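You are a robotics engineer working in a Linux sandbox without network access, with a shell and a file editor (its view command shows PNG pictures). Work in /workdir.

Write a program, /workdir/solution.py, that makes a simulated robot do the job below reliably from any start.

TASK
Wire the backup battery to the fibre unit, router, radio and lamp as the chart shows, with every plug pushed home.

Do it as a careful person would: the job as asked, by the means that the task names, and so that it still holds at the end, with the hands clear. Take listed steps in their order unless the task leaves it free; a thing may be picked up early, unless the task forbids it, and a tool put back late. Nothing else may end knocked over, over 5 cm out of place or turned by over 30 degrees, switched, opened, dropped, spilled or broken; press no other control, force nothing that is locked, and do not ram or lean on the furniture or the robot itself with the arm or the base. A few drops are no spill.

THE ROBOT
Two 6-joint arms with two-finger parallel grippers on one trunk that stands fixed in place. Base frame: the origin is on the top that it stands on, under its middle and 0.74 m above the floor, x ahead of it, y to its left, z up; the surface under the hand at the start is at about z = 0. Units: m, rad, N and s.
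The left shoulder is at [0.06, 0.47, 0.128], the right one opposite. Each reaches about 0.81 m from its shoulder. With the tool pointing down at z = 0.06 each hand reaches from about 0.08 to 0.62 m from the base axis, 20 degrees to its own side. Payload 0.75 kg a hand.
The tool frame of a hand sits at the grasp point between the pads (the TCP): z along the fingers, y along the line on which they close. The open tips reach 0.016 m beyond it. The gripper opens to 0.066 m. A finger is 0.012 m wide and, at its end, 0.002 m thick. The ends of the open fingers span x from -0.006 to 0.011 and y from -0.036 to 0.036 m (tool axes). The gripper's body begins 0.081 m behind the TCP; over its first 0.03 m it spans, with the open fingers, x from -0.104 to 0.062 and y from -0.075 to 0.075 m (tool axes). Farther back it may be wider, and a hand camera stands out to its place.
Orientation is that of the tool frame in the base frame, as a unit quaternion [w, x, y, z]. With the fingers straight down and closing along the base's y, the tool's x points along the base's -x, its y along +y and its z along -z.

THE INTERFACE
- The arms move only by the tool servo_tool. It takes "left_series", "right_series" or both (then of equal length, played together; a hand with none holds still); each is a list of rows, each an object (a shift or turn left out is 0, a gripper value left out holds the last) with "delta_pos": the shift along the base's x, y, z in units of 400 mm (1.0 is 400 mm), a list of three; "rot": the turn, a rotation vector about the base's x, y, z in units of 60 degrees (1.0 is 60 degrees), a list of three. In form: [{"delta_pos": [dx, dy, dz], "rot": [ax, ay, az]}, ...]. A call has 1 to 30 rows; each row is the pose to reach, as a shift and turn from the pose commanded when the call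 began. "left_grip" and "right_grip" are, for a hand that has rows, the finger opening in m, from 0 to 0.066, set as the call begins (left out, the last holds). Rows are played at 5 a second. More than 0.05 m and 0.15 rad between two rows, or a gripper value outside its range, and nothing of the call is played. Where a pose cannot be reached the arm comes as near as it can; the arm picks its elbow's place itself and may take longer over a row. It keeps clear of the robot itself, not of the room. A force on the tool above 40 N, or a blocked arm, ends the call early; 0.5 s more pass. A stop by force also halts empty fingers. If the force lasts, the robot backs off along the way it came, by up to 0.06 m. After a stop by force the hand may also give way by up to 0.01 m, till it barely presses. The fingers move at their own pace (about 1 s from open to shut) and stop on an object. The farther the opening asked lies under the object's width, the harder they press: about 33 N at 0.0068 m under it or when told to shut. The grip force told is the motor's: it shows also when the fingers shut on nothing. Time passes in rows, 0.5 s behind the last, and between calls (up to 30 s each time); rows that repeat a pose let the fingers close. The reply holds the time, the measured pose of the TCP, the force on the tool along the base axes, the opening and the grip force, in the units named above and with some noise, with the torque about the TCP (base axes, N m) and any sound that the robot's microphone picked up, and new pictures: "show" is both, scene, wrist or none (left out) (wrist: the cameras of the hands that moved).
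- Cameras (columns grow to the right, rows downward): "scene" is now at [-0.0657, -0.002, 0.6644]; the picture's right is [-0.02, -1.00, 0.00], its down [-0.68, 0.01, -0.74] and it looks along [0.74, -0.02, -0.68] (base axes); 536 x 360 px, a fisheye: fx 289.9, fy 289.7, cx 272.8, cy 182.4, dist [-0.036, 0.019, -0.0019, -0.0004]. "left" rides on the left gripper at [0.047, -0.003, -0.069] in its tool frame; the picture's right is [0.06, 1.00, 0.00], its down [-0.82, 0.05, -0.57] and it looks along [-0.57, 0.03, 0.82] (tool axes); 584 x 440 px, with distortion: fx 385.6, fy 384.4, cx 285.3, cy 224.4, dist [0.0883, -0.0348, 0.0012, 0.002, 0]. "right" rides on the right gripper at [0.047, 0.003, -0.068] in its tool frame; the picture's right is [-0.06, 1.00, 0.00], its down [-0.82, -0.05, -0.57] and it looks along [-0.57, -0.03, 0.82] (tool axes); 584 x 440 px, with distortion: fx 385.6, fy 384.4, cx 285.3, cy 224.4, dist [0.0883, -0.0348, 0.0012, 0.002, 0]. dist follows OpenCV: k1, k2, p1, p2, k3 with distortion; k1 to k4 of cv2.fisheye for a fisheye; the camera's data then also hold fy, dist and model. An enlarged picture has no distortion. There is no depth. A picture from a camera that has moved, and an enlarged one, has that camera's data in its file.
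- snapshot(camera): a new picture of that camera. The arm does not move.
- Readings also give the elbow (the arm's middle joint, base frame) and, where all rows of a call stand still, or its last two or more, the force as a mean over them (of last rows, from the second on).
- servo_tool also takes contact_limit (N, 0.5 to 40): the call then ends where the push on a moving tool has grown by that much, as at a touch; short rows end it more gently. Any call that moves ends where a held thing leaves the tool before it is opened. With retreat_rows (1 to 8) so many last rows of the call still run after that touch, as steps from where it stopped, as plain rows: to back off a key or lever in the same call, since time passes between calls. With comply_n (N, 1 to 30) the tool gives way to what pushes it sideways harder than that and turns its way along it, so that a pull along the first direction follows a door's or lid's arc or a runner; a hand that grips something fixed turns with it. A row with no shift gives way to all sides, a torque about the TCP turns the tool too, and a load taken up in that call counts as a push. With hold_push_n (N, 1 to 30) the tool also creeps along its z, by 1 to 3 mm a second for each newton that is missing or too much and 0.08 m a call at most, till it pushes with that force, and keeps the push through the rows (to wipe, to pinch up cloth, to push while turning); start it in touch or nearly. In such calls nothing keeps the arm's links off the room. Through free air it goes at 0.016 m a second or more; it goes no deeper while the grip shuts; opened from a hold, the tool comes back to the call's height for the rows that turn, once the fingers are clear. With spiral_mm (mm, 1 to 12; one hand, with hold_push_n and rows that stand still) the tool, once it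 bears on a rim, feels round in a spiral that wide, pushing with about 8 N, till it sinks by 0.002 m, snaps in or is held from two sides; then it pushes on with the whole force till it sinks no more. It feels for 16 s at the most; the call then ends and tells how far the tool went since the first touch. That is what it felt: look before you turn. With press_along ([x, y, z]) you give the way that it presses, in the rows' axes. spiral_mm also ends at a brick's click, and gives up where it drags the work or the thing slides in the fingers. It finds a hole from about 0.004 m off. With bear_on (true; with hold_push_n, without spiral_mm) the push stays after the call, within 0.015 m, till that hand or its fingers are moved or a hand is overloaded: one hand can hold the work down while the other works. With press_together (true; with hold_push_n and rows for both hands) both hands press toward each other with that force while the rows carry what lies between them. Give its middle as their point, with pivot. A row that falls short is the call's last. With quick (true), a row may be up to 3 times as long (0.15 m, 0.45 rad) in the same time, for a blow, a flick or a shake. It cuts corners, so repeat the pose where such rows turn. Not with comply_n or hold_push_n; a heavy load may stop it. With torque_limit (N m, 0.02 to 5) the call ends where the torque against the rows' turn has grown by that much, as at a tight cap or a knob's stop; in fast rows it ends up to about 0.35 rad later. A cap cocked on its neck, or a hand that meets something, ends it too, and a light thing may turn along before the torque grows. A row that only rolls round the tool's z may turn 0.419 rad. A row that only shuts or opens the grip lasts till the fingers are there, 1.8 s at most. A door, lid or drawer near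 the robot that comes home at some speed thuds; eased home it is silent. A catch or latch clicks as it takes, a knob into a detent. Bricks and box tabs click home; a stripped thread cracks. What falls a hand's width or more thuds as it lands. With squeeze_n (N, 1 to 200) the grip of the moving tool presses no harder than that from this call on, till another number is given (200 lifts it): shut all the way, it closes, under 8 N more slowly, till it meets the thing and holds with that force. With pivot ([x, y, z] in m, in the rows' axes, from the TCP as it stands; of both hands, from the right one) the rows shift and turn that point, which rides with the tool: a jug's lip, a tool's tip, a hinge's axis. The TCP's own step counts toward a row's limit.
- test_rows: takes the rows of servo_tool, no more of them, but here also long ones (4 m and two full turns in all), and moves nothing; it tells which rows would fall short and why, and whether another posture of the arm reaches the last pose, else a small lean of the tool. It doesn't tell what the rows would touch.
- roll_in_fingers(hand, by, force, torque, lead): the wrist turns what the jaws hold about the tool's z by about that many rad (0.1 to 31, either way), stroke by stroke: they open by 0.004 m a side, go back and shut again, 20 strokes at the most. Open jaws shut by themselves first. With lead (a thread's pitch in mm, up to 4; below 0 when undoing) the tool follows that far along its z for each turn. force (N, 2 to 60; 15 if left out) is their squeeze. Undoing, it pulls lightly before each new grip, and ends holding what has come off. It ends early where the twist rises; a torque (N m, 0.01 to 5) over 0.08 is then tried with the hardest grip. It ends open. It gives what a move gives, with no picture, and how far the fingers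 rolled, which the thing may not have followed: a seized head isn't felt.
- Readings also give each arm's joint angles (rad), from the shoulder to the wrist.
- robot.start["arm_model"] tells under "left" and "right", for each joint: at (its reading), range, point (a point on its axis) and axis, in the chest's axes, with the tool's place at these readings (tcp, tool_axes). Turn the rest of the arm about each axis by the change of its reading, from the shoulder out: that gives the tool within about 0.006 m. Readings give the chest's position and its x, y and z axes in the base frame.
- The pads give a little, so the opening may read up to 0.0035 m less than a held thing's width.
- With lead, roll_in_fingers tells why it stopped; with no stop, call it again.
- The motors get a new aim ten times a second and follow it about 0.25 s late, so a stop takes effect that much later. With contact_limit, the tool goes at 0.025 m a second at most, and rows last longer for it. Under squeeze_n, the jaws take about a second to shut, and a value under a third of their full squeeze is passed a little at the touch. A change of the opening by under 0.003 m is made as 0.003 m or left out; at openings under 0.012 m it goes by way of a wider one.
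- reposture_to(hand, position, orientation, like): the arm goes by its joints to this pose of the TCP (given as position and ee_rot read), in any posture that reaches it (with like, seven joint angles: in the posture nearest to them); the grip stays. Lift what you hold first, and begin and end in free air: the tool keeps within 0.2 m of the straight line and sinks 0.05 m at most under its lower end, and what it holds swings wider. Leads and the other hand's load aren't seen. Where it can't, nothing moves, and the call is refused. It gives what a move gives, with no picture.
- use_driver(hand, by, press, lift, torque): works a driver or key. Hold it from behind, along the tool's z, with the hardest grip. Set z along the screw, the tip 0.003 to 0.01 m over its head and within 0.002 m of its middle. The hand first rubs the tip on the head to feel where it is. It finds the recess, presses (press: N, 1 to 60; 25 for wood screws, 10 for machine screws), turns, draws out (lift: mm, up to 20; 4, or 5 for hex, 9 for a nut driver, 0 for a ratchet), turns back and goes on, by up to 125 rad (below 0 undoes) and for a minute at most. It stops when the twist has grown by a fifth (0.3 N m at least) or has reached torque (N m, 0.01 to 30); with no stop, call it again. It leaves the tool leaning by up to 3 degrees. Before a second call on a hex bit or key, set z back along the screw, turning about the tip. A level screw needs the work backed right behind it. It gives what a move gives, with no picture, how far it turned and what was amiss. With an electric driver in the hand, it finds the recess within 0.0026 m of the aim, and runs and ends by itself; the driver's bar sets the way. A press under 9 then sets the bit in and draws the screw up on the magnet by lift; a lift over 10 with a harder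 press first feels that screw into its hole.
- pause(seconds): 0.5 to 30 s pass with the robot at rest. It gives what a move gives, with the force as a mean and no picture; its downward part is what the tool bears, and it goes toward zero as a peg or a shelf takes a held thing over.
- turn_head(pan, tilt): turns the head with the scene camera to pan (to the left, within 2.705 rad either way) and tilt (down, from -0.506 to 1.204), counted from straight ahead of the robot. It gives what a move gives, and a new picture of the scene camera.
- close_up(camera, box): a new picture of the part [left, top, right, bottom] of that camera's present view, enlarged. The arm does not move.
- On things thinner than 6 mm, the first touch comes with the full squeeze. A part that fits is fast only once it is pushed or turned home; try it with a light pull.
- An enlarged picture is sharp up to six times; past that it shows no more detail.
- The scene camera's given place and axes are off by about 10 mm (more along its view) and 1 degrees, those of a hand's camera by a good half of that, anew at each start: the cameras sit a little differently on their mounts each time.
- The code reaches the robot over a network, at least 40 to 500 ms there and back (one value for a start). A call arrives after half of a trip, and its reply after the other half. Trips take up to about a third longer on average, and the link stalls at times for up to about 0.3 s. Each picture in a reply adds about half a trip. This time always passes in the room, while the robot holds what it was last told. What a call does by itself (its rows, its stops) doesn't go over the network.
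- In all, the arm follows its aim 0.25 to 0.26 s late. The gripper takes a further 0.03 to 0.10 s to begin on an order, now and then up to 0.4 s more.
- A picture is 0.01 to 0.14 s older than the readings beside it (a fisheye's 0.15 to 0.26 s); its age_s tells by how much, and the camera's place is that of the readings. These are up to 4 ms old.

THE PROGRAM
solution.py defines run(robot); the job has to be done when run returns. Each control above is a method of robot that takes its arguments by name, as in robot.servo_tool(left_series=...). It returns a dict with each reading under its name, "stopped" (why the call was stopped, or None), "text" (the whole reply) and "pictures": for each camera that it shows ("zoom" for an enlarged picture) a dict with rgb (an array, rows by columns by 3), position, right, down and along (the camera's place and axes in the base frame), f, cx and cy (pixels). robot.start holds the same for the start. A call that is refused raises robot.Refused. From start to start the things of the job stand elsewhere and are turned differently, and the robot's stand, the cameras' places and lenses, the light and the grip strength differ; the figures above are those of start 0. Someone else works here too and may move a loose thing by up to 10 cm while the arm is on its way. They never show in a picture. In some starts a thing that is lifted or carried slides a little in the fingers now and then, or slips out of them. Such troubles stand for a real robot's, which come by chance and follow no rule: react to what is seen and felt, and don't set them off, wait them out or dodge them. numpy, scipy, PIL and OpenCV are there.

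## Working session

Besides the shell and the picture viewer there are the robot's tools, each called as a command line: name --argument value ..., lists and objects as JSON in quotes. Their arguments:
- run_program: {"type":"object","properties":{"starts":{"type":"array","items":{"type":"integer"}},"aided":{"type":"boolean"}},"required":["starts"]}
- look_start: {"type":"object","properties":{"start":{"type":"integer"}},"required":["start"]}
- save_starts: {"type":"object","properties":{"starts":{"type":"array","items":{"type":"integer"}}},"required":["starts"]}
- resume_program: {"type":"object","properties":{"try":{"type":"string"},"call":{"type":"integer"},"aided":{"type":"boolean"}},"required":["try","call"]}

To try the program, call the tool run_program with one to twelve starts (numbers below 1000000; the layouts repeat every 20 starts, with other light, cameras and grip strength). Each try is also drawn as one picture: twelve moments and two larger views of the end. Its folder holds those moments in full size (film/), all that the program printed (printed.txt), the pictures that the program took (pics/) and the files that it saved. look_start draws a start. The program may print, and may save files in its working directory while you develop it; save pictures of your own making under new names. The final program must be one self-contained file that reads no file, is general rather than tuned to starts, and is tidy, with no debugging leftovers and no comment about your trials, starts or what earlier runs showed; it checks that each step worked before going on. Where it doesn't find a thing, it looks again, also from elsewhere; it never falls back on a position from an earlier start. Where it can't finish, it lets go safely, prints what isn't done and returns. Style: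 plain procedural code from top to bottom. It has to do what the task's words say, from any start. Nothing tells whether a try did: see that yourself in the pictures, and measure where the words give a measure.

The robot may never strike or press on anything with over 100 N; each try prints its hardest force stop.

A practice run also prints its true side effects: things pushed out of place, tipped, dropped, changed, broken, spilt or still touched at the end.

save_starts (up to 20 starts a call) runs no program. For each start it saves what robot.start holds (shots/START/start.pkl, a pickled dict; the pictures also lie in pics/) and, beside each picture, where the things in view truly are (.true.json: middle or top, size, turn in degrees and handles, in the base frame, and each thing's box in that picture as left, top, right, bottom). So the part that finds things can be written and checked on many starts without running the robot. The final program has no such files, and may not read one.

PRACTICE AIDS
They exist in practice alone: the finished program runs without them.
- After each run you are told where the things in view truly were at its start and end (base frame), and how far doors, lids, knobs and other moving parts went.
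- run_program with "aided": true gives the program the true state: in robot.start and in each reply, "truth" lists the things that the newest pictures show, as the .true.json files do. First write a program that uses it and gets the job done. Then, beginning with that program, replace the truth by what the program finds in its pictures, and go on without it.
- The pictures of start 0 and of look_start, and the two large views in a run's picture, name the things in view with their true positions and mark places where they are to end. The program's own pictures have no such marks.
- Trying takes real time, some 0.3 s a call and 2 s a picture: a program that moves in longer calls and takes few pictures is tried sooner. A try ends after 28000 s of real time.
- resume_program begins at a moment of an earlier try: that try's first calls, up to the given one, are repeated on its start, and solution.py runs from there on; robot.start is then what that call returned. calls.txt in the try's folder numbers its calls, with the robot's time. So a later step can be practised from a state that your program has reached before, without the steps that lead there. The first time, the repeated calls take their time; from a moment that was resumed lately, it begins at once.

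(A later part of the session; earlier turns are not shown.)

```bash
cd /workdir && cat src/p7_pick.py
```

```text
# ---------------------------------------------------------------- picking plugs up and laying them down
# A grip is a hand with a facing (180 when the plug points away from the camera, else 0), a pitch and a roll.

PAD_MIDDLE = 0.004
PUSH_GRIP = -0.005
LOOSE_SHIFTS = (0.0, PUSH_GRIP, 0.004, -0.009, 0.008)
COLLAR_GRIP = -BODY / 2 - 0.009
LEANS = (0, 10, -10, 20, -20)
PITCHES, ROUND_ROLLS = range(-40, 31, 10), range(-30, 31, 10)
LOOK_HEIGHTS = (0.06, 0.025)
CARRY_HEIGHTS = (0.085, 0.12, 0.16, 0.2)
# Above this opening, the fingers hold a flat plug rolled, by two opposite edges.
ACROSS_CORNERS = 0.0174


def bearing_of(axes):
    return np.degrees(np.arctan2(axes[1, 0], axes[0, 0]))


def lying(kind, place, bearing):
    return SimpleNamespace(kind=kind, place=np.r_[place[:2], KINDS[kind].body[1] / 2], axes=turn(Z * np.radians(bearing)))


def on_edge(plug):
    return plug.kind != 'round' and abs(plug.axes[2, 1]) > 0.8


def grip_pose(plug, grip, shift=PUSH_GRIP):
    """The tool pose that holds a plug this far ahead of its middle, the fingertips just off the table."""
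    pitch = np.radians(grip.pitch)
    slope = np.clip(np.arcsin(plug.axes[2, 0]), -0.35, 0.35)
    axes = turn(Z * np.radians(bearing_of(plug.axes))) @ turn(-Y * slope) @ hand_axes(grip.facing, grip.pitch, grip.roll)
    depth = 0.016 - (KINDS[plug.kind].body[1] / 2 - 0.0004 - 0.005 * abs(np.sin(pitch))) / np.cos(pitch)
    return plug.place + plug.axes[:, 0] * shift - axes @ [PAD_MIDDLE, 0, depth], axes


def meets_plugs(job, place, axes):
    """Whether the open fingers, coming down to this pose, would meet a plug that sits in a socket."""
    points = [socket.place + X * ahead for socket in job.sockets.values() if socket.filled for ahead in (0.012, 0.025, 0.038)]
    return any(np.all(np.abs((point - place) @ axes[:, :2]) < (0.022, 0.036)) for point in points)


def can_take(job, plug, grip, slack):
    place, axes = grip_pose(plug, grip)
    return (feasible(job, grip.hand, place, axes, slack) and not meets_plugs(job, place, axes)
            and reachable(grip.hand, place - axes[:, 2] * 0.045, axes, slack - 0.005))


def turns_short_way(hand, first, second):
    """Whether the wrist gets from one pose to the other without winding the lead round the long way."""
    midway = forward(hand, (inverse(hand, *first) + inverse(hand, *second)) / 2)[1]
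    return midway[:2, 1] @ unit(first[1][:2, 1] + second[1][:2, 1] + 1e-9) > 0.5


def upright_grip(job, plug, hand, facing, slack, pitches, rolls, best_pitch=3):
    """The least leaning grip with this hand and facing that reaches the plug, or None."""
    for pitch, roll in sorted(product(pitches, rolls), key=lambda lean: np.hypot(lean[0] - best_pitch, 1.6 * lean[1])):
        grip = SimpleNamespace(hand=hand, facing=facing, pitch=pitch, roll=roll)
        if can_take(job, plug, grip, slack):
            return grip
    return None


def push_pose(job, socket, grip, gap, shift=PUSH_GRIP):
    """The tool pose that holds a plug with this grip, its tip at a gap from the socket."""
    place, axes = plug_before(altered(socket, axes=job.board.axes @ INWARDS), gap)
    place, axes = grip_pose(altered(socket, place=place, axes=axes), altered(grip, roll=grip.lean), shift)
    return place, job.tilt[grip.hand] @ axes


def joint_ways(jacobian, way):
    """Which way each joint turns when the tool moves along a way."""
    return np.sign(np.linalg.solve(jacobian, np.r_[way, 0, 0, 0]))


def stances(job, socket, shift, leans, hands=HANDS):
    """The hands, pitches and sideways leans for a push into a socket; first those where least friction shows as force."""
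    grips = [SimpleNamespace(hand=hand, facing=180, pitch=pitch, roll=0, lean=lean)
             for hand in hands for pitch in (10, 12, 14, 18, 22, 26, 30, 34) for lean in leans]
    for slack in (0.004, 0.0, -0.004, -0.008):
        found = [grip for grip in grips if all(feasible(job, grip.hand, *push_pose(job, socket, grip, gap, shift), slack)
                                               for gap in (-KINDS[socket.kind].length, 0.005))]
        if found:
            break
    for grip in found:
        jacobian = forward(grip.hand, inverse(grip.hand, *push_pose(job, socket, grip, 0.0, shift)))[2]
        friction = np.linalg.solve(jacobian.T, FRICTION * STIFFNESS * joint_ways(jacobian, -X))[:3]
        grip.cost = np.linalg.norm(1.5 * friction - 15 * X) + 0.4 * abs(grip.pitch - 18) + 0.2 * abs(grip.lean)
    return sorted(found, key=lambda grip: grip.cost)[:10]


def pushing_grip(job, plug, socket, slack):
    """A grip that takes the plug where it lies and can push it into the socket, or None."""
    for roll in LEANS if plug.kind == 'round' else (0, 8, -8):
        for stance in socket.stances:
            grip = altered(stance, roll=roll)
            if can_take(job, plug, grip, slack) and turns_short_way(grip.hand, grip_pose(plug, grip),
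                                                                    push_pose(job, socket, grip, 0)):
                return grip
    return None


def free_spots(job, plug, wanted):
    """Places on the table for a plug, first those near the wanted one and clear of the other leads."""
    _, table = look_down(job, wanted[1])
    others = (table.colours >= 0) & (table.colours != COLOURS.index(plug.colour))
    room = cv2.distanceTransform((~others).astype(np.uint8), cv2.DIST_L2, 3) / 1000
    spots = []
    for cell, free in zip(table.cells[::15, ::15].reshape(-1, 3), room[::15, ::15].ravel()):
        ahead, across, _ = (cell - job.board.place) @ job.board.axes
        if 0.07 < ahead < 0.23 and abs(across) < 0.52:
            spots.append((np.linalg.norm(cell[:2] - wanted[:2]) + 8 * max(0.0, 0.035 - free), cell))
    return [cell for _, cell in sorted(spots, key=lambda spot: spot[0])]


def loose_grips(job, plug, holds, slack, rolls):
    """The least leaning grip for each hand and facing, the best first; after setbacks the other facing gets its turn."""
    grips = filter(None, [upright_grip(job, plug, hand, facing, slack, PITCHES, rolls) for hand, facing in holds])
    wanted = 180 * (job.setbacks // 2 % 2)
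    return sorted(grips, key=lambda grip: np.hypot(grip.pitch, 1.6 * grip.roll) + 6 * (grip.facing != wanted))


def plan_lay(job, plug, grips, spots, turn_by, rolls):
    """The first spot where one of the grips can lay the plug down, so turned; gives that grip, the plug and the grip there."""
    for cell, grip in product(spots, grips):
        laid = lying(plug.kind, cell, bearing_of(plug.axes) + turn_by)
        pitches = [pitch for pitch in PITCHES if abs(pitch - grip.pitch) <= 20]
        put = upright_grip(job, laid, grip.hand, grip.facing, 0.0, pitches, rolls, grip.pitch)
        if put and turns_short_way(grip.hand, grip_pose(plug, grip), grip_pose(laid, put)):
            # Taken with the pitch that it is laid down with, the plug comes down level.
            alike = altered(grip, pitch=put.pitch)
            return alike if can_take(job, plug, alike, 0.012) else grip, laid, put
    return None


def plan_shift(job, plug, holds, spots, turn_by):
    """Choose a grip, one of the spots and the grip to lay the plug down there, turned as far as the wrist allows."""
    for slack, share in ((0.012, 1.0), (0.012, 0.6), (0.0, 1.0), (0.012, 0.3), (0.0, 0.5), (0.0, 0.0)):
        # The fingers roll a flat plug with them, and too far rolled it ends on its edge.
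        rolls = ROUND_ROLLS if plug.kind == 'round' else LEANS[:3] if slack else LEANS
        plan = plan_lay(job, plug, loose_grips(job, plug, holds, slack, rolls), spots, share * turn_by, rolls)
        if plan:
            return plan
    raise Setback('the %s plug lies out of reach' % plug.colour)


def seen_from(table, plug):
    """How far each cell of the map lies ahead of a plug's middle, and to its left."""
    return np.moveaxis((table.cells - plug.place) @ turn(Z * np.radians(bearing_of(plug.axes))), -1, 0)[:2]


def stretch_of(table, lead, plug, place, radius):
    """The stretch of a lead that lies round a place, as if it were a round plug that points roughly like this one."""
    cells = table.cells[lead & (np.linalg.norm(table.cells[..., :2] - place[:2], axis=-1) < radius)]
    if not len(cells):
        raise Setback('a lead is no longer where it was')
    way = np.linalg.svd(cells - cells.mean(0), full_matrices=False)[2][0]
    way = way * np.copysign(1, way @ plug.axes[:, 0])
    return lying('round', cells.mean(0), np.degrees(np.arctan2(way[1], way[0])))


def lead_against(job, table, plug, rather):
    """Where to take a loose lead that lies on or beside a plug, if there is one, and which way to move it off."""
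    along, across = seen_from(table, plug)
    ring, near = np.hypot(along, across), (np.abs(along) < 0.012) & (np.abs(across) < KINDS[plug.kind].body[0] / 2 + 0.006)
    taken = [plug.colour] + [socket.colour for socket in job.sockets.values() if socket.filled]
    for colour in [colour for colour in MIX if colour not in taken]:
        own = (table.colours == COLOURS.index(colour)).astype(np.uint8)
        pieces = cv2.connectedComponents(cv2.dilate(own, np.ones((7, 7))))[1] * own
        counts = np.bincount(pieces[near & (own > 0)], minlength=1)
        lead = pieces == counts.argmax()
        cord = lead & (cv2.morphologyEx(own, cv2.MORPH_OPEN, np.ones((8, 8))) == 0)
        free = (table.colours < 0) | (cv2.dilate(cord.astype(np.uint8), np.ones((5, 5))) > 0)
        room = cv2.distanceTransform(cv2.medianBlur(free.astype(np.uint8), 3), cv2.DIST_L2, 3) / 1000
        fit_to_take = cord & (ring > 0.033) & (room > 0.007) & ((along > 0) | (np.abs(across) > 0.014))
        worth = np.where(fit_to_take, np.minimum(room, 0.016) - 0.3 * ring + 0.1 * along, -1)
        if counts.max() > 25 and fit_to_take.any():
            beside = stretch_of(table, lead, plug, plug.place, 0.025)
            away = beside.axes[:, 1] * np.sign((beside.place - plug.place + 0.006 * rather) @ beside.axes[:, 1])
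            return stretch_of(table, cord, plug, table.cells.reshape(-1, 3)[worth.argmax()], 0.012), away
    return None, None


def cluttered(table, plug, shift, within):
    """How much of the other leads lies this near to the plug's left and right sides, where the fingers would come down."""
    along, across = seen_from(table, plug)
    beside = np.abs(across) - KINDS[plug.kind].body[0] / 2
    other = (table.colours >= 0) & (table.colours != COLOURS.index(plug.colour))
    near = other & (np.abs(along - shift) < 0.007) & (beside > 0.0005) & (beside < within)
    return np.array([np.sum(near & (across > 0)), np.sum(near & (across < 0))])


def lies_under(job, table, plug, start):
    """Whether another lead that is plugged in crosses a plug between this place on it and its tip."""
    along, across = seen_from(table, plug)
    plugged = [COLOURS.index(socket.colour) for socket in job.sockets.values() if socket.filled and socket.colour != plug.colour]
    return np.sum(np.isin(table.colours, plugged) & (along > start) & (along < 0.03) & (np.abs(across) < 0.008)) > 20


def clear_landing(job, table, plug, grip, shift):
    """The first place from this shift towards a plug's tip where both its sides are free; else the shift itself."""
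    for landing in shift + np.array([0.0, 0.007, 0.013, 0.019]):
        pose = grip_pose(plug, grip, landing)
        if cluttered(table, plug, landing, 0.009).sum() < 6 and feasible(job, grip.hand, *pose, -0.004) and not meets_plugs(job, *pose):
            return landing
    return shift


def rolled_like(axes, model):
    across = unit(np.cross(np.cross(axes[:, 0], model[:, 1]), axes[:, 0]))
    return np.c_[axes[:, 0], across, np.cross(axes[:, 0], across)]


def in_tool(view, plug):
    """A plug's pose, and its tip, in the frame of the tool that carries the camera."""
    place, axes = (plug.place - view.tool[0]) @ view.tool[1], view.tool[1].T @ plug.axes
    tip = place + axes[:, 0] * (BODY / 2 + KINDS[plug.kind].length)
    return altered(plug, place=place, axes=axes, tip=tip)


def held_now(job, hand, plug):
    """Look at the plug between the fingers; gives its pose in the tool's frame."""
    view = close_up(job, hand, placed(plug.place + box(*[(-0.017, 0.017)] * 2, [0.0]), *tool_pose(job, hand)))
    half = KINDS[plug.kind].body[0] / 2
    pads = [placed(box((-0.004, 0.010), (side * (half - 0.002), side * (half + 0.003)), (0.0105, 0.011)), *view.tool)
            for side in (1, -1)]
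    place, axes = placed(plug.place, *view.tool), view.tool[1] @ plug.axes
    spread = [0.003, 0.002, 0.003, 0.2 if plug.kind == 'round' else 0.03, 0.15, 0.05]
    fit = max((fit_plug(view, plug.colour, plug.kind, place, axes @ turn(X * roll), spread, pads, (8, 6, 4, 3))
               for roll in ((0.0, 0.2) if plug.kind == 'round' else (0.0,))), key=lambda candidate: candidate.share)
    for pitch in (0.0, 0.2, -0.2) if fit.share < 0.8 else ():
        tilted = axes @ turn(Y * pitch)
        _, slid = slide_shape(view, [(plug_body(plug.kind), MIX[plug.colour])], place, tilted, 0.007, 40, (-0.002, 0.002), pads)
        fit = max(fit, fit_plug(view, plug.colour, plug.kind, slid, tilted, spread, pads, (16, 12, 8, 5, 3)),
                  key=lambda candidate: candidate.share)
    if plug.kind == 'round':
        fit.axes = rolled_like(fit.axes, axes)
    elif fit.share < 0.9 and opening(job, hand) > ACROSS_CORNERS:
        spread[3] = 0.15
        fit = max([fit] + [fit_plug(view, plug.colour, plug.kind, place, axes @ turn(X * roll), spread, pads)
                           for roll in (0.3, -0.3, 0.6, -0.6)], key=lambda candidate: candidate.share)
    fit = in_tool(view, fit)
    trace('held', fit.share, fit.place * 1000, fit.tip * 1000, np.degrees(turn_vector(fit.axes @ np.diag([-1, 1, -1.]))), opening(job, hand))
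    if fit.share < 0.55 or abs(fit.place[1]) > 0.003:
        raise Setback('the %s plug is not between the fingers' % plug.colour)
    return fit


def rolled_to_meet(job, plug, grip):
    """The grip, rolled as far as the arm can to meet the sides of a flat plug that does not lie level."""
    roll = np.degrees(np.arctan(plug.axes[2, 1] / plug.axes[2, 2])) * np.cos(np.radians(grip.facing))
    if plug.kind == 'round' or plug.share < 0.9 or abs(roll - grip.roll) < 12:
        return grip
    grips = [altered(grip, roll=roll) for roll in np.linspace(np.clip(roll, -30, 30), grip.roll, 5)]
    return next((grip for grip in grips if can_take(job, plug, grip, 0.0)), grip)


def carry_cord(job, stretch, take, laid, put, level, by_way_of=()):
    """Pinch a stretch of a lead where the table has this level, and lay it down elsewhere."""
    hand, (place, axes), (end, end_axes) = take.hand, grip_pose(stretch, take, 0.0), grip_pose(laid, put, 0.0)
    place[2] += level - 0.003
    trace('move lead', stretch.place, bearing_of(stretch.axes), laid.place, vars(take), vars(put))
    move(job, hand, (place - axes[:, 2] * 0.035, axes), pace=0.015, grip=0.022)
    nudge(job, hand, place - axes[:, 2] * 0.016, axes)
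    move(job, hand, (place, axes), pace=0.004)
    job.holding = 'loose'
    set_grip(job, hand, 0.0)
    trace(' lead held', opening(job, hand), (tool_pose(job, hand)[0] - place) * 1000)
    move(job, hand, (place + Z * 0.022, axes), *((point, end_axes) for point in (*by_way_of, end + Z * 0.018, end + Z * 0.005)),
         pace=0.008)
    let_go(job, hand, 0.022)


def move_lead_off(job, grip, table, plug, rather):
    """Take a loose lead that lies against a plug and lay it a little way off; gives whether there was one to move."""
    stretch, away = lead_against(job, table, plug, rather)
    take = stretch and upright_grip(job, stretch, grip.hand, grip.facing, 0.0, PITCHES, LEANS)
    for way in (0.055, 0.04, 0.025) if take else ():
        laid = altered(stretch, place=stretch.place + way * away)
        put = upright_grip(job, laid, grip.hand, grip.facing, 0.0, PITCHES, ROUND_ROLLS)
        if put and (laid.place - job.board.place) @ job.board.axes[:, 0] < TABLE_FRONT - 0.015:
            carry_cord(job, stretch, take, laid, put, min(plug.place[2] - KINDS[plug.kind].body[1] / 2, 0.002))
            return True
    return False


def hover(job, plug, grip):
    """Hold the hand over a plug; gives the map round it."""
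    hand, (place, axes) = grip.hand, grip_pose(plug, grip)
    travel(job, hand, place + axes @ [0.0 if grip.facing else 0.012, 0, -LOOK_HEIGHTS[0]], axes, grip=0.05)
    return table_map(job, hand, snapshot(job, hand), plug.place, (0.06, 0.06), job.level[hand] if grip.facing else 0.0)


def look_closely(job, plug, grip):
    """Gives the map round a plug, and the plug as seen from just above."""
    table = hover(job, plug, grip)
    guesses = [altered(guess, axes=plug.axes) for guess in plug_guesses(table, plug.colour)
               if abs(guess.axes[:, 0] @ plug.axes[:, 0]) > 0.8]
    for guess in guesses[:1] + [plug]:
        seen = recognise_plug(job, grip.hand, guess, plug.colour, [plug.kind])
        if seen:
            return table, seen
    raise Setback('the %s plug is no longer where it was' % plug.colour)


def pick_up(job, plug, grip, shifts, firmly=False):
    """Take a plug off the table, where its sides are free; gives the pose it should have in the tool's frame."""
    hand, width = grip.hand, KINDS[plug.kind].body[0]
    table, seen = look_closely(job, plug, grip)
    # A lead that lies on top may be wound round the plug's own, so it is tried to either side.
    for rather in (X, -X):
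        if not move_lead_off(job, grip, table, seen, unit(rather + 0.7 * plug.axes[:, 0])):
            break
        for _ in range(2):
            plug.place = seen.place
            table, seen = look_closely(job, plug, grip)
            if np.linalg.norm(seen.place - plug.place) < 0.02:
                break
    if firmly:
        grip = rolled_to_meet(job, seen, grip)
    shifts = [shift for shift in np.roll(shifts, job.setbacks) if feasible(job, hand, *grip_pose(seen, grip, shift), -0.004)]
    shift = min(shifts, default=0.0, key=lambda shift: (meets_plugs(job, *grip_pose(seen, grip, shift)),
                                                        cluttered(table, seen, shift, 0.009).sum() // 6))
    landing = clear_landing(job, table, seen, grip, shift)
    crowded = cluttered(table, seen, landing, 0.003).sum() >= 6
    crossed = lies_under(job, table, seen, landing if landing > shift else shift - 0.015)
    trace('pick', 'CROSSED' * int(crossed) + plug.colour, plug.kind, vars(grip), seen.place, bearing_of(seen.axes), shift, cluttered(table, seen, shift, 0.009), cluttered(table, seen, shift, 0.003), 'SWEEP %.3f' % landing if landing > shift else '')
    if not shifts or seen.axes[:, 0] @ plug.axes[:, 0] < 0.5 or (firmly and (crowded or on_edge(seen))):
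        job.glimpsed = seen
        raise Setback('the %s plug cannot be taken this way' % plug.colour)
    # Where another lead is near, the finger comes down close to the plug and wedges the two apart.
    left, right = np.where(cluttered(table, seen, landing, 0.009) < 8, 0.0055, 0.0012)
    aside = heading(bearing_of(seen.axes) + 90) * (left - right) / 2
    place, axes = grip_pose(seen, grip, landing)
    nudge(job, hand, place + aside - axes[:, 2] * LOOK_HEIGHTS[1], axes)
    nearer = recognise_plug(job, hand, seen, plug.colour, [plug.kind])
    if nearer and nearer.axes[:, 0] @ seen.axes[:, 0] > 0.5:
        seen = nearer
    place, axes = grip_pose(seen, grip, shift)
    ahead = heading(bearing_of(seen.axes))
    set_grip(job, hand, width + left + right)
    nudge(job, hand, place + aside + ahead * (landing - shift) - axes[:, 2] * 0.014, axes)
    if landing > shift:
        # The open fingers sweep a lead that crosses the plug back off its body.
        move(job, hand, *((place + ahead * way + Z * 0.001, axes) for way in (landing - shift, -0.005)), pace=0.003)
    move(job, hand, (place + aside + Z * (0.002 if crowded else -0.001 if firmly else 0.0), axes), pace=0.004)
    trace(' down', (tool_pose(job, hand)[0] - place) @ axes * 1000, place[2])
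    if firmly and (place - tool_pose(job, hand)[0]) @ axes[:, 2] > 0.005:
        raise Setback('the fingers do not get down beside the %s plug' % plug.colour)
    job.holding = 'loose'
    set_grip(job, hand, 0.0)
    least = KINDS[plug.kind].body[0 if firmly else 1] - 0.004
    if least < opening(job, hand) < width + (0.0025 if firmly else 0.004):
        # A plug would hook a lead that crosses it, unless it is first drawn out backwards.
        lifted = place - ahead * 0.05 * crossed
        lifted[0] = max(lifted[0], job.board.place[0] + 0.065)
        low = [place + Z * 0.004, lifted + Z * 0.006] if crossed else [place + Z * 0.015]
        move(job, hand, *((point, axes) for point in (*low, lifted + Z * 0.035)), pace=0.008)
        if opening(job, hand) > least:
            seen.place, seen.axes = (seen.place - place) @ axes * [1, 0, 1], hand_axes(grip.facing, grip.pitch).T
            return seen
    raise Setback('the fingers missed the %s plug' % plug.colour)


def let_go(job, hand, width=0.032):
    """Open the fingers and draw them straight back."""
    set_grip(job, hand, width)
    job.holding = None
    place, axes = tool_pose(job, hand)
    move(job, hand, (place - axes[:, 2] * 0.03, axes), pace=0.008)
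    renew_command(job, hand)


def plan_tip_over(job, plug, grips, spots, slant):
    """A grip, and the poses that lay down a flat plug that stands on its edge, rolled this way; or None."""
    bearing = bearing_of(plug.axes)
    bearings = sorted(bearing + np.arange(-90, 91, 30), key=lambda turned: abs(wrap(turned - 180)))
    for farthest, turned, cell, grip in product((120, 90, 60), bearings, spots[::4], grips):
        # It is rolled past level in the air for its lead to follow, and then let go at a slant.
        steps = [(0, 0.12), (farthest / 2, 0.13), (farthest, 0.14), (70, 0.08), (50, 0.03), (50, 0.009)]
        laid, side, poses = lying(plug.kind, cell, turned), -slant if grip.facing else slant, []
        for roll, height in steps[::-1]:
            place, axes = grip_pose(laid, altered(grip, pitch=0, roll=roll * side), 0.0)
            if not feasible(job, grip.hand, place + Z * height, axes):
                break
            poses.insert(0, (place + Z * height, axes))
        if len(poses) == len(steps) and turns_short_way(grip.hand, grip_pose(plug, grip), poses[0]):
            return grip, poses
    return None


def tip_over(job, plug, socket, grip, spots):
    """Lay down flat a plug that is held by its broad sides; gives whether there was room for it."""
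    for slant in socket.slants:
        plan = plan_tip_over(job, plug, [grip], spots, slant)
        if plan:
            # The twist in the lead may let it fall to one side only, so next time the other side comes first.
            hand, poses, socket.slants = grip.hand, plan[1], [-slant]
            trace('tip over', poses[-1][0], slant, np.degrees(np.arccos(-poses[2][1][2, 2])))
            travel(job, hand, *poses[0], heights=CARRY_HEIGHTS, pace=0.02)
            move(job, hand, *poses[1:-1], pace=0.015)
            move(job, hand, poses[-1], pace=0.006)
            let_go(job, hand, opening(job, hand) + 0.016)
            socket.lies = poses[-1][0][1]
            return True
    socket.slants = [socket.slants[0], -socket.slants[0]]
    return False


def shift_plug(job, plug, socket, spots, turn_by, by_way_of=None):
    """Lay a socket's plug down at one of the spots, turned; gives it as laid, or None if it had to be tipped over instead."""
    holds, socket.laid = list(product(HANDS, (0, 180))), None
    tipping = on_edge(plug) and plan_tip_over(job, plug, loose_grips(job, plug, holds, 0.0, LEANS), spots, socket.slants[0])
    grip, laid, put = plan_shift(job, plug, [(tipping[0].hand, tipping[0].facing)] if tipping else holds, spots, turn_by)
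    trace('shift', plug.place, bearing_of(plug.axes), 'to', laid.place, bearing_of(laid.axes), vars(put))
    pick_up(job, plug, grip, LOOSE_SHIFTS)
    hand, (place, axes) = grip.hand, grip_pose(laid, put, 0.0)
    if plug.kind != 'round' and opening(job, hand) < 0.013 and tip_over(job, plug, socket, grip, spots):
        return None
    if by_way_of is not None:
        # A plug that is turned high over the table twists its lead, so it comes down first.
        travel(job, hand, by_way_of, tool_pose(job, hand)[1], heights=CARRY_HEIGHTS, pace=0.02)
        move(job, hand, (np.r_[by_way_of[:2], 0.07], tool_pose(job, hand)[1]), pace=0.02)
    # The plug comes in tip first, so that its lead trails straight behind it and does not swing it round.
    behind = [place - laid.axes[:, 0] * run + Z * (0.02 + 0.2 * run) for run in (0.15, 0.12, 0.09, 0.06, 0.03, 0.0)]
    behind = next((point for point in behind if feasible(job, hand, point, lean_to_reach(job, hand, point, axes), -0.001)
                   and np.linalg.norm(wrist_offset(hand, point, axes)) < REACH + 0.06), behind[-1])
    trace(' trail', behind, place)
    if by_way_of is None:
        travel(job, hand, behind, axes, heights=CARRY_HEIGHTS, pace=0.02)
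    move(job, hand, (behind, axes), (place + Z * 0.015, axes), pace=0.015)
    move(job, hand, (place + Z * 0.002, axes), pace=0.006)
    let_go(job, hand, opening(job, hand) + 0.016)
    socket.lies = laid.place[1]
    return laid
```

```bash
cd /workdir && cat src/p0_head.py src/p5_table.py src/p4_room.py
```

```text
"""Wire the backup battery to the four devices as the chart shows."""
from contextlib import suppress
from itertools import permutations, product
from types import SimpleNamespace

import cv2
import numpy as np
from scipy.spatial.transform import Rotation

HANDS = ('left', 'right')
SIDE = {'left': 1, 'right': -1}
X, Y, Z = np.eye(3)


class Setback(Exception):
    """A step did not work; the job takes a new look and tries again."""


class Lost(Setback):
    """A plug is nowhere to be seen; the job goes on with the others and comes back to it."""


def altered(thing, **changes):
    return SimpleNamespace(**{**vars(thing), **changes})


# ---------------------------------------------------------------- finding the leads on the table

COLOURS = (*MIX, 'glare')
# The free part of the table, in the board's frame.
BOARD_EDGE, TABLE_FRONT, TABLE_SIDE = 0.022, 0.28, 0.58
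# The ways a plug may lie: level, on its edge, rolled or pitched.
TILTS = (0 * X, np.pi / 2 * X, 0.52 * X, -0.52 * X, 1.05 * X, -1.05 * X, 0.35 * Y, -0.35 * Y)
# Where to look for a plug, counted from where it should be: outwards in long steps, later in between and farther ahead.
SEARCH_STEPS = [(0.075 * step, 0.05 * (step % 2)) for step in sorted(range(-14, 15), key=lambda n: abs(n) + 3.5 * (n % 2))]


def colour_of(rgb):
    """The number of the lead colour that each pixel is nearest to; in glare, orange and yellow both look cream."""
    red, green, blue = np.moveaxis(np.asarray(rgb, float), -1, 0)
    cream = (green > np.maximum(190, 0.87 * red)) & (blue > 0.6 * red) & (blue < 0.83 * green)
    return np.select([blue > 1.35 * red, cream, blue > 0.68 * red, green > np.minimum(0.52 * red + 0.8 * blue, 0.93 * red)],
                     [COLOURS.index(name) for name in ('blue', 'glare', 'white', 'yellow')], COLOURS.index('orange'))


def lead_colours(rgb, wood):
    """The number of the colour in each pixel, or -1 where it does not stand out from the wood."""
    colours, ratio = colour_of(rgb), rgb / (wood + 1.0)
    return np.where(np.where(colours == COLOURS.index('blue'), ratio[..., 2] > 1.3, ratio[..., :2].mean(-1) > 1.27), colours, -1)


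def table_map(job, hand, view, middle, half, level=0.0):
    """The table round a point as seen from above, 1 mm a cell: the cells, which are seen, and the lead colour in each."""
    xs, ys = (middle[k] + np.arange(-half[k], half[k], 0.001) for k in (0, 1))
    cells = np.stack(np.meshgrid(xs, ys, [level + 0.005], indexing='ij'), -1)[:, :, 0]
    pixels = project(view, cells)
    free = np.ones(view.rgb.shape[:2], np.uint8)
    for corners in fingers(opening(job, hand)):
        longer = np.r_[corners, corners[4:] + (corners[4:] - corners[:4]) * 0.3]
        cv2.fillConvexPoly(free, np.clip(hull_of(view, placed(longer, *view.tool))[1], -9000, 9000).astype(np.int32), 0)
    for socket in [socket for socket in job.sockets.values() if socket.filled]:
        corners = placed(box((-0.045, 0.0), *[(-0.013, 0.013)] * 2), socket.place, socket.axes)
        cv2.fillConvexPoly(free, np.clip(hull_of(view, corners)[1], -9000, 9000).astype(np.int32), 0)
    free = cv2.erode(free, np.ones((7, 7)), borderValue=0)
    ahead, across, _ = np.moveaxis((cells - job.board.place) @ job.board.axes, -1, 0)
    seen = (sample(free, pixels) > 0) & (ahead > BOARD_EDGE) & (np.abs(across) < TABLE_SIDE)
    rgb = sample(view.rgb, pixels)
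    if seen.any():
        wood = np.median(rgb[seen], axis=0)
        # Near the front edge, the floor begins where all that follows is pale.
        pale = cv2.medianBlur(((rgb[..., 1] > 1.4 * wood[1]) & (ahead > TABLE_FRONT)).astype(np.uint8), 9)
        seen &= cv2.dilate(np.minimum.accumulate(pale[::-1])[::-1], np.ones((7, 7))) == 0
        rgb[~seen] = wood
    return SimpleNamespace(cells=cells, seen=seen, colours=np.where(seen, lead_colours(rgb, cv2.medianBlur(rgb, 51)), -1))


def plug_guesses(table, colour):
    """Where the map holds something of this colour with the outline of a plug, the likeliest first."""
    own = (table.colours == COLOURS.index(colour)).astype(np.float32)
    own_or_hidden = np.maximum(own, 0.5 * ((table.colours >= 0) | ~table.seen)).astype(np.float32)
    x, y = np.mgrid[-30:31, -30:31]
    scores, angles = [], np.arange(0, 360, 10)
    for angle in angles:
        along, across = x * heading(angle)[0] + y * heading(angle)[1], abs(y * heading(angle)[0] - x * heading(angle)[1])
        body, collar = (abs(along) < 13) & (across < 5.5), (abs(along + 22) < 6) & (across < 2.5)
        flanks, ahead = (abs(along) < 18) & (abs(across - 12.5) < 2), (abs(along - 22) < 5) & (across < 7)
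        scores.append(cv2.filter2D(own_or_hidden, -1, body / body.sum(), borderType=cv2.BORDER_CONSTANT)
                      + cv2.filter2D(own, -1, 0.3 * (body / body.sum() + collar / collar.sum() - ahead / ahead.sum())
                                     - flanks / flanks.sum(), borderType=cv2.BORDER_CONSTANT))
    best, guesses = np.max(scores, 0), []
    while best.max() > 1.1 and len(guesses) < 6:
        row, column = np.unravel_index(best.argmax(), best.shape)
        guesses.append(SimpleNamespace(place=table.cells[row, column], score=best.max(),
                                       axes=turn(Z * np.radians(angles[np.argmax(scores, 0)[row, column]]))))
        cv2.circle(best, (int(column), int(row)), 30, 0, -1)
    return guesses


def fit_plug(view, colour, kind, place, axes, spread, covers, reaches=(12, 8, 5, 3, 2)):
    fit = SimpleNamespace(place=place, axes=axes)
    for mix, contrast, stage in ((MIX[colour], 20, reaches), (ANY_MIX, 12, (3, 2, 2))):
        fit = fit_shape(view, [(plug_body(kind), mix)], fit.place, fit.axes, spread, contrast,
                        [*covers, placed(plug_collar(0.0005), fit.place, fit.axes)], stage)
    return SimpleNamespace(colour=colour, kind=kind, **vars(fit))


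def has_colour(view, plug):
    """Whether enough of the body shows the plug's colour; another lead or glare may lie over it."""
    points = placed(box(np.linspace(-0.012, 0.012, 9), np.linspace(-0.005, 0.005, 7), (-0.002, 0.002)), plug.place, plug.axes)
    colours = colour_of(sample(view.smooth, project(view, points)[None]))
    return np.mean(colours == COLOURS.index(plug.colour)) > 0.25 * max(0.4, np.mean(colours != COLOURS.index('glare')))


def is_backwards(view, plug):
    """Whether the lead runs on from where the metal tip should be, rather than from behind the body."""
    fan = np.array([[(x, y * max(0.002, x / 2 - 0.01), 0.0) for y in np.linspace(-1, 1, 9)] for x in np.linspace(0.02, 0.034, 15)])
    wood, shares = np.median(view.rgb[::8, ::8], axis=(0, 1)), []
    for end in (1, -1):
        pixels = project(view, placed(end * fan, plug.place, plug.axes))
        own = lead_colours(sample(view.smooth, pixels), wood) == COLOURS.index(plug.colour)
        shares.append(np.where(np.all((pixels > 0) & (pixels < view.rgb.shape[1::-1]), -1), own, 0.5).max(1).mean())
    return shares[0] > shares[1] + 0.35


def match_plug(view, colour, kind, place, axes, reach, covers):
    """Fit a whole plug near a pose; its score counts body, collar and tip, and favours one that lies level on the table."""
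    parts = [(plug_body(kind), MIX[colour]), (plug_collar(), MIX[colour]), (plug_tip(kind), METAL_MIX)]
    span = np.linalg.norm(place - view.place)
    spread = [0.05 * span] * 3 + [0.03 if kind == 'round' else 0.1, 0.06, 0.1]
    _, slid = slide_shape(view, parts, place, axes, reach, 40, np.linspace(-1, 1, 9) * (0.01 + 0.07 * span), covers)
    fit = fit_shape(view, parts, slid, axes, spread, 20, covers, (12, 8, 5))
    plug = fit_plug(view, colour, kind, fit.place, fit.axes, spread, covers, (3, 2))
    covers = [*covers, placed(plug_body(kind), plug.place, plug.axes)]
    collar, metal = (slide_shape(view, [part], plug.place, plug.axes, 0.0005, 25, covers=covers)[0] for part in parts[1:])
    off_table = max(0.0, abs(plug.place[2] - place[2] - 0.003) - 0.004 - 0.06 * span)
    plug.score = (plug.share + 0.4 * metal + 0.3 * collar - 15 * off_table
                  - 0.35 * min(abs(plug.axes[2, 1]), 0.4) - 0.2 * abs(plug.axes[2, 0]))
    return plug


def best_match(view, colour, kinds, place, bearing, reach, covers):
    """The kind and tilt of plug that fit best near a pose, with how far that kind leads over the others."""
    fits = []
    for count, vector in enumerate(TILTS):
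        fits += [match_plug(view, colour, kind, place, turn(Z * np.radians(bearing)) @ turn(vector), reach, covers)
                 for kind in kinds if kind != 'round' or not vector[0]]
        plug = max(fits, key=lambda fit: fit.score)
        # A flat plug on its edge looks much like a round one, so that is always tried.
        if plug.score > 1.42 and count:
            break
    plug.lead = plug.score - max([fit.score for fit in fits if fit.kind != plug.kind], default=0.0)
    return plug


def recognise_plug(job, hand, guess, colour, kinds):
    """Enlarge a guess; gives the plug there, or None."""
    view = close_up(job, hand, guess.place + box(*[(-0.033, 0.033)] * 2, [0.0]))
    if view is None:
        return None
    covers = finger_covers(job, hand, view)
    plug = SimpleNamespace(score=-np.inf)
    for reach, turned in ((0.006, 0), (0.014, 0), (0.014, 14), (0.014, -14)):
        match = best_match(view, colour, kinds, guess.place, bearing_of(guess.axes) + turned, reach, covers)
        if is_backwards(view, match):
            match = best_match(view, colour, kinds, guess.place, bearing_of(guess.axes) + turned + 180, reach, covers)
        plug = max(plug, match, key=lambda fit: fit.score)
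        if plug.score > 1.1:
            break
    trace('recognise', colour, plug.kind, plug.score, plug.share, 'lead', plug.lead, plug.place, 'bearing', bearing_of(plug.axes), 'tilt', np.degrees(np.arcsin(plug.axes[2, :2])), reach, turned)
    if plug.share < 0.5 or plug.score < (0.7 if plug.share > 0.85 else 0.83) or not has_colour(view, plug):
        return None
    # Its size tells only roughly how far off it is, but it cannot lie under the table's top.
    ray = plug.place - view.place
    lowest = 0.003 if np.linalg.norm(ray) > 0.2 else job.level[hand]
    plug.place = plug.place + ray * max(0.0, lowest - plug.place[2]) / ray[2]
    return plug


def look_down(job, across, farther=0.0):
    """Look at the table from above, at this distance to the left; gives the hand that looks and the table's map."""
    hand = 'left' if across > (-0.03 if job.busy == 'left' else 0.03) else 'right'
    ahead, stand = job.board.place[0] + 0.16, SIDE[hand] * max(0.11, abs(across))
    for height in (0.32, 0.30, 0.28):
        pose = aim_camera(job, hand, np.array([ahead, stand, height]), (ahead + farther - 0.005, across, 0), 50 * stand)
        if reachable(hand, *pose):
            break
    travel(job, hand, *pose, grip=WIDE_OPEN)
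    return hand, table_map(job, hand, snapshot(job, hand), (ahead + farther + 0.01, across), (0.165, 0.18))


def find_plug(job, socket):
    """Look over the table for a socket's loose plug, from where it is thought to lie outwards."""
    glimpsed, job.glimpsed = job.glimpsed, None
    if glimpsed:
        return glimpsed
    mate = job.sockets[socket.mate]
    looks = [(socket.lies + step, farther) for step, farther in SEARCH_STEPS
             if abs(socket.lies + step - job.board.place[1]) < TABLE_SIDE]
    for count, (across, farther) in enumerate(looks):
        hand, table = look_down(job, across, farther)
        guesses = plug_guesses(table, socket.colour)
        trace('look', hand, across, [np.r_[guess.place[:2], guess.score] for guess in guesses])
        for guess in sorted(guesses, key=lambda guess: (guess.score < 1.4, abs(guess.place[1] - socket.lies)))[:3]:
            plug = recognise_plug(job, hand, guess, socket.colour, sorted({socket.kind, mate.kind}))
            if plug and plug.lead > 0.15:
                if plug.kind == socket.kind:
                    return plug
            elif guess.score > 1.3 and np.abs(guess.place[1] - np.array(looks)[:count + 1, 0]).min() > 0.05:
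                looks.insert(count + 1, (guess.place[1], farther))
            elif plug and (mate.filled or abs(plug.place[1] - socket.lies) < abs(plug.place[1] - mate.lies)):
                # Its tip does not tell which end this is, but the other end is elsewhere.
                plug.kind = socket.kind
                return plug
    raise Lost('no loose %s plug is in sight' % socket.colour)


# ---------------------------------------------------------------- keeping clear of the things on the board

# Boxes in the board's frame (its origin lies under the middle of the battery's face): x from, y from, x to, y to, top.
OBSTACLES = np.array([[-0.13, -0.106, 0.0, 0.106, 0.108],      # battery
                      [-0.074, -0.062, -0.056, 0.062, 0.149],  # its handle
                      [-0.06, 0.13, 0.0, 0.27, 0.106],         # radio
                      [-0.047, 0.236, -0.043, 0.252, 0.15],    # its aerial
                      [-0.047, 0.229, -0.043, 0.24, 0.19],
                      [-0.046, 0.229, -0.046, 0.229, 0.23],
                      [-0.09, 0.305, -0.005, 0.387, 0.153],    # lamp
                      [-0.09, -0.39, 0.0, 0.39, 0.070],        # router, fibre unit and the lamp's foot
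                      [-0.095, -0.275, -0.075, -0.15, 0.162],  # the router's aerials
                      *([-0.3, -0.202, -0.09 - 0.36 * top, 0.21, top]  # the chart, which leans back
                        for top in np.linspace(0.16, 0.41, 14))])
HAND = np.concatenate([box((-0.015, 0.017), (-0.035, 0.035), [-0.025]),
                       box((-0.022, 0.03), (-0.05, 0.0, 0.05), [-0.06]),
                       box((-0.03, 0.005, 0.04), np.linspace(-0.075, 0.075, 9), (-0.081, -0.11)),
                       box((-0.04, -0.055, -0.07, -0.085), (-0.022, 0.0, 0.022), [-0.099]),
                       box([-0.104], (-0.022, 0.0, 0.022), (-0.11, -0.13)),
                       box([0.065], (-0.022, 0.022), (-0.065, -0.1))])


def clearance(job, hand, place, axes):
    """How far hand and arm keep off the table and the things on the board, beyond the room that errors need."""
    arm = arm_points(job, hand, place, axes)
    points = np.r_[(placed(HAND, place, job.tilt[hand].T @ axes) - job.board.place) @ job.board.axes, arm]
    room = np.r_[0.002 + 0.06 * np.linalg.norm(HAND, axis=1), np.full(len(arm), ARM_RADIUS)]
    beyond = np.maximum(points[:, None] - OBSTACLES[:, 2:], 0)
    beyond[..., :2] = np.maximum(beyond[..., :2], OBSTACLES[:, :2] - points[:, None, :2])
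    return np.min(np.minimum(np.linalg.norm(beyond, axis=2).min(1), points[:, 2]) - room)


def feasible(job, hand, place, axes, slack=0.0):
    """Whether the hand can take this pose, with so much reach and half as much room to spare."""
    return reachable(hand, place, axes, slack, 0.06 + 5 * slack) and clearance(job, hand, place, axes) > slack / 2


def travel(job, hand, place, axes, grip=None, heights=(0.10, 0.14, 0.18, 0.22), pace=0.035):
    """Go up, across and down to a pose, no higher than it takes to keep clear; the other arm makes way first."""
    if job.busy not in (None, hand):
        park(job, job.busy)
    job.busy = hand
    start, start_axes = tool_pose(job, hand)
    for height in heights:
        poses = [(np.r_[start[:2], max(start[2], height)], start_axes), (np.r_[place[:2], max(place[2], height)], axes),
                 (place, axes)]
        path = [forward(hand, joints)[:2] for joints in joint_path(job, hand, poses[:2], 0.02)]
        if all(clearance(job, hand, *pose) > 0 for pose in path if pose[0][2] > height - 0.005):
            break
    move(job, hand, *poses, pace=pace, grip=grip)


def park_pose(hand):
    return np.array([0.42, 0.46 * SIDE[hand], 0.22]), hand_axes(100 * SIDE[hand])


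def park(job, hand):
    job.busy = hand
    travel(job, hand, *park_pose(hand), heights=(0.14, 0.18, 0.22))
    take_command(job, hand, *park_pose(hand))
    job.trim[hand], job.busy = np.zeros(6), None
```

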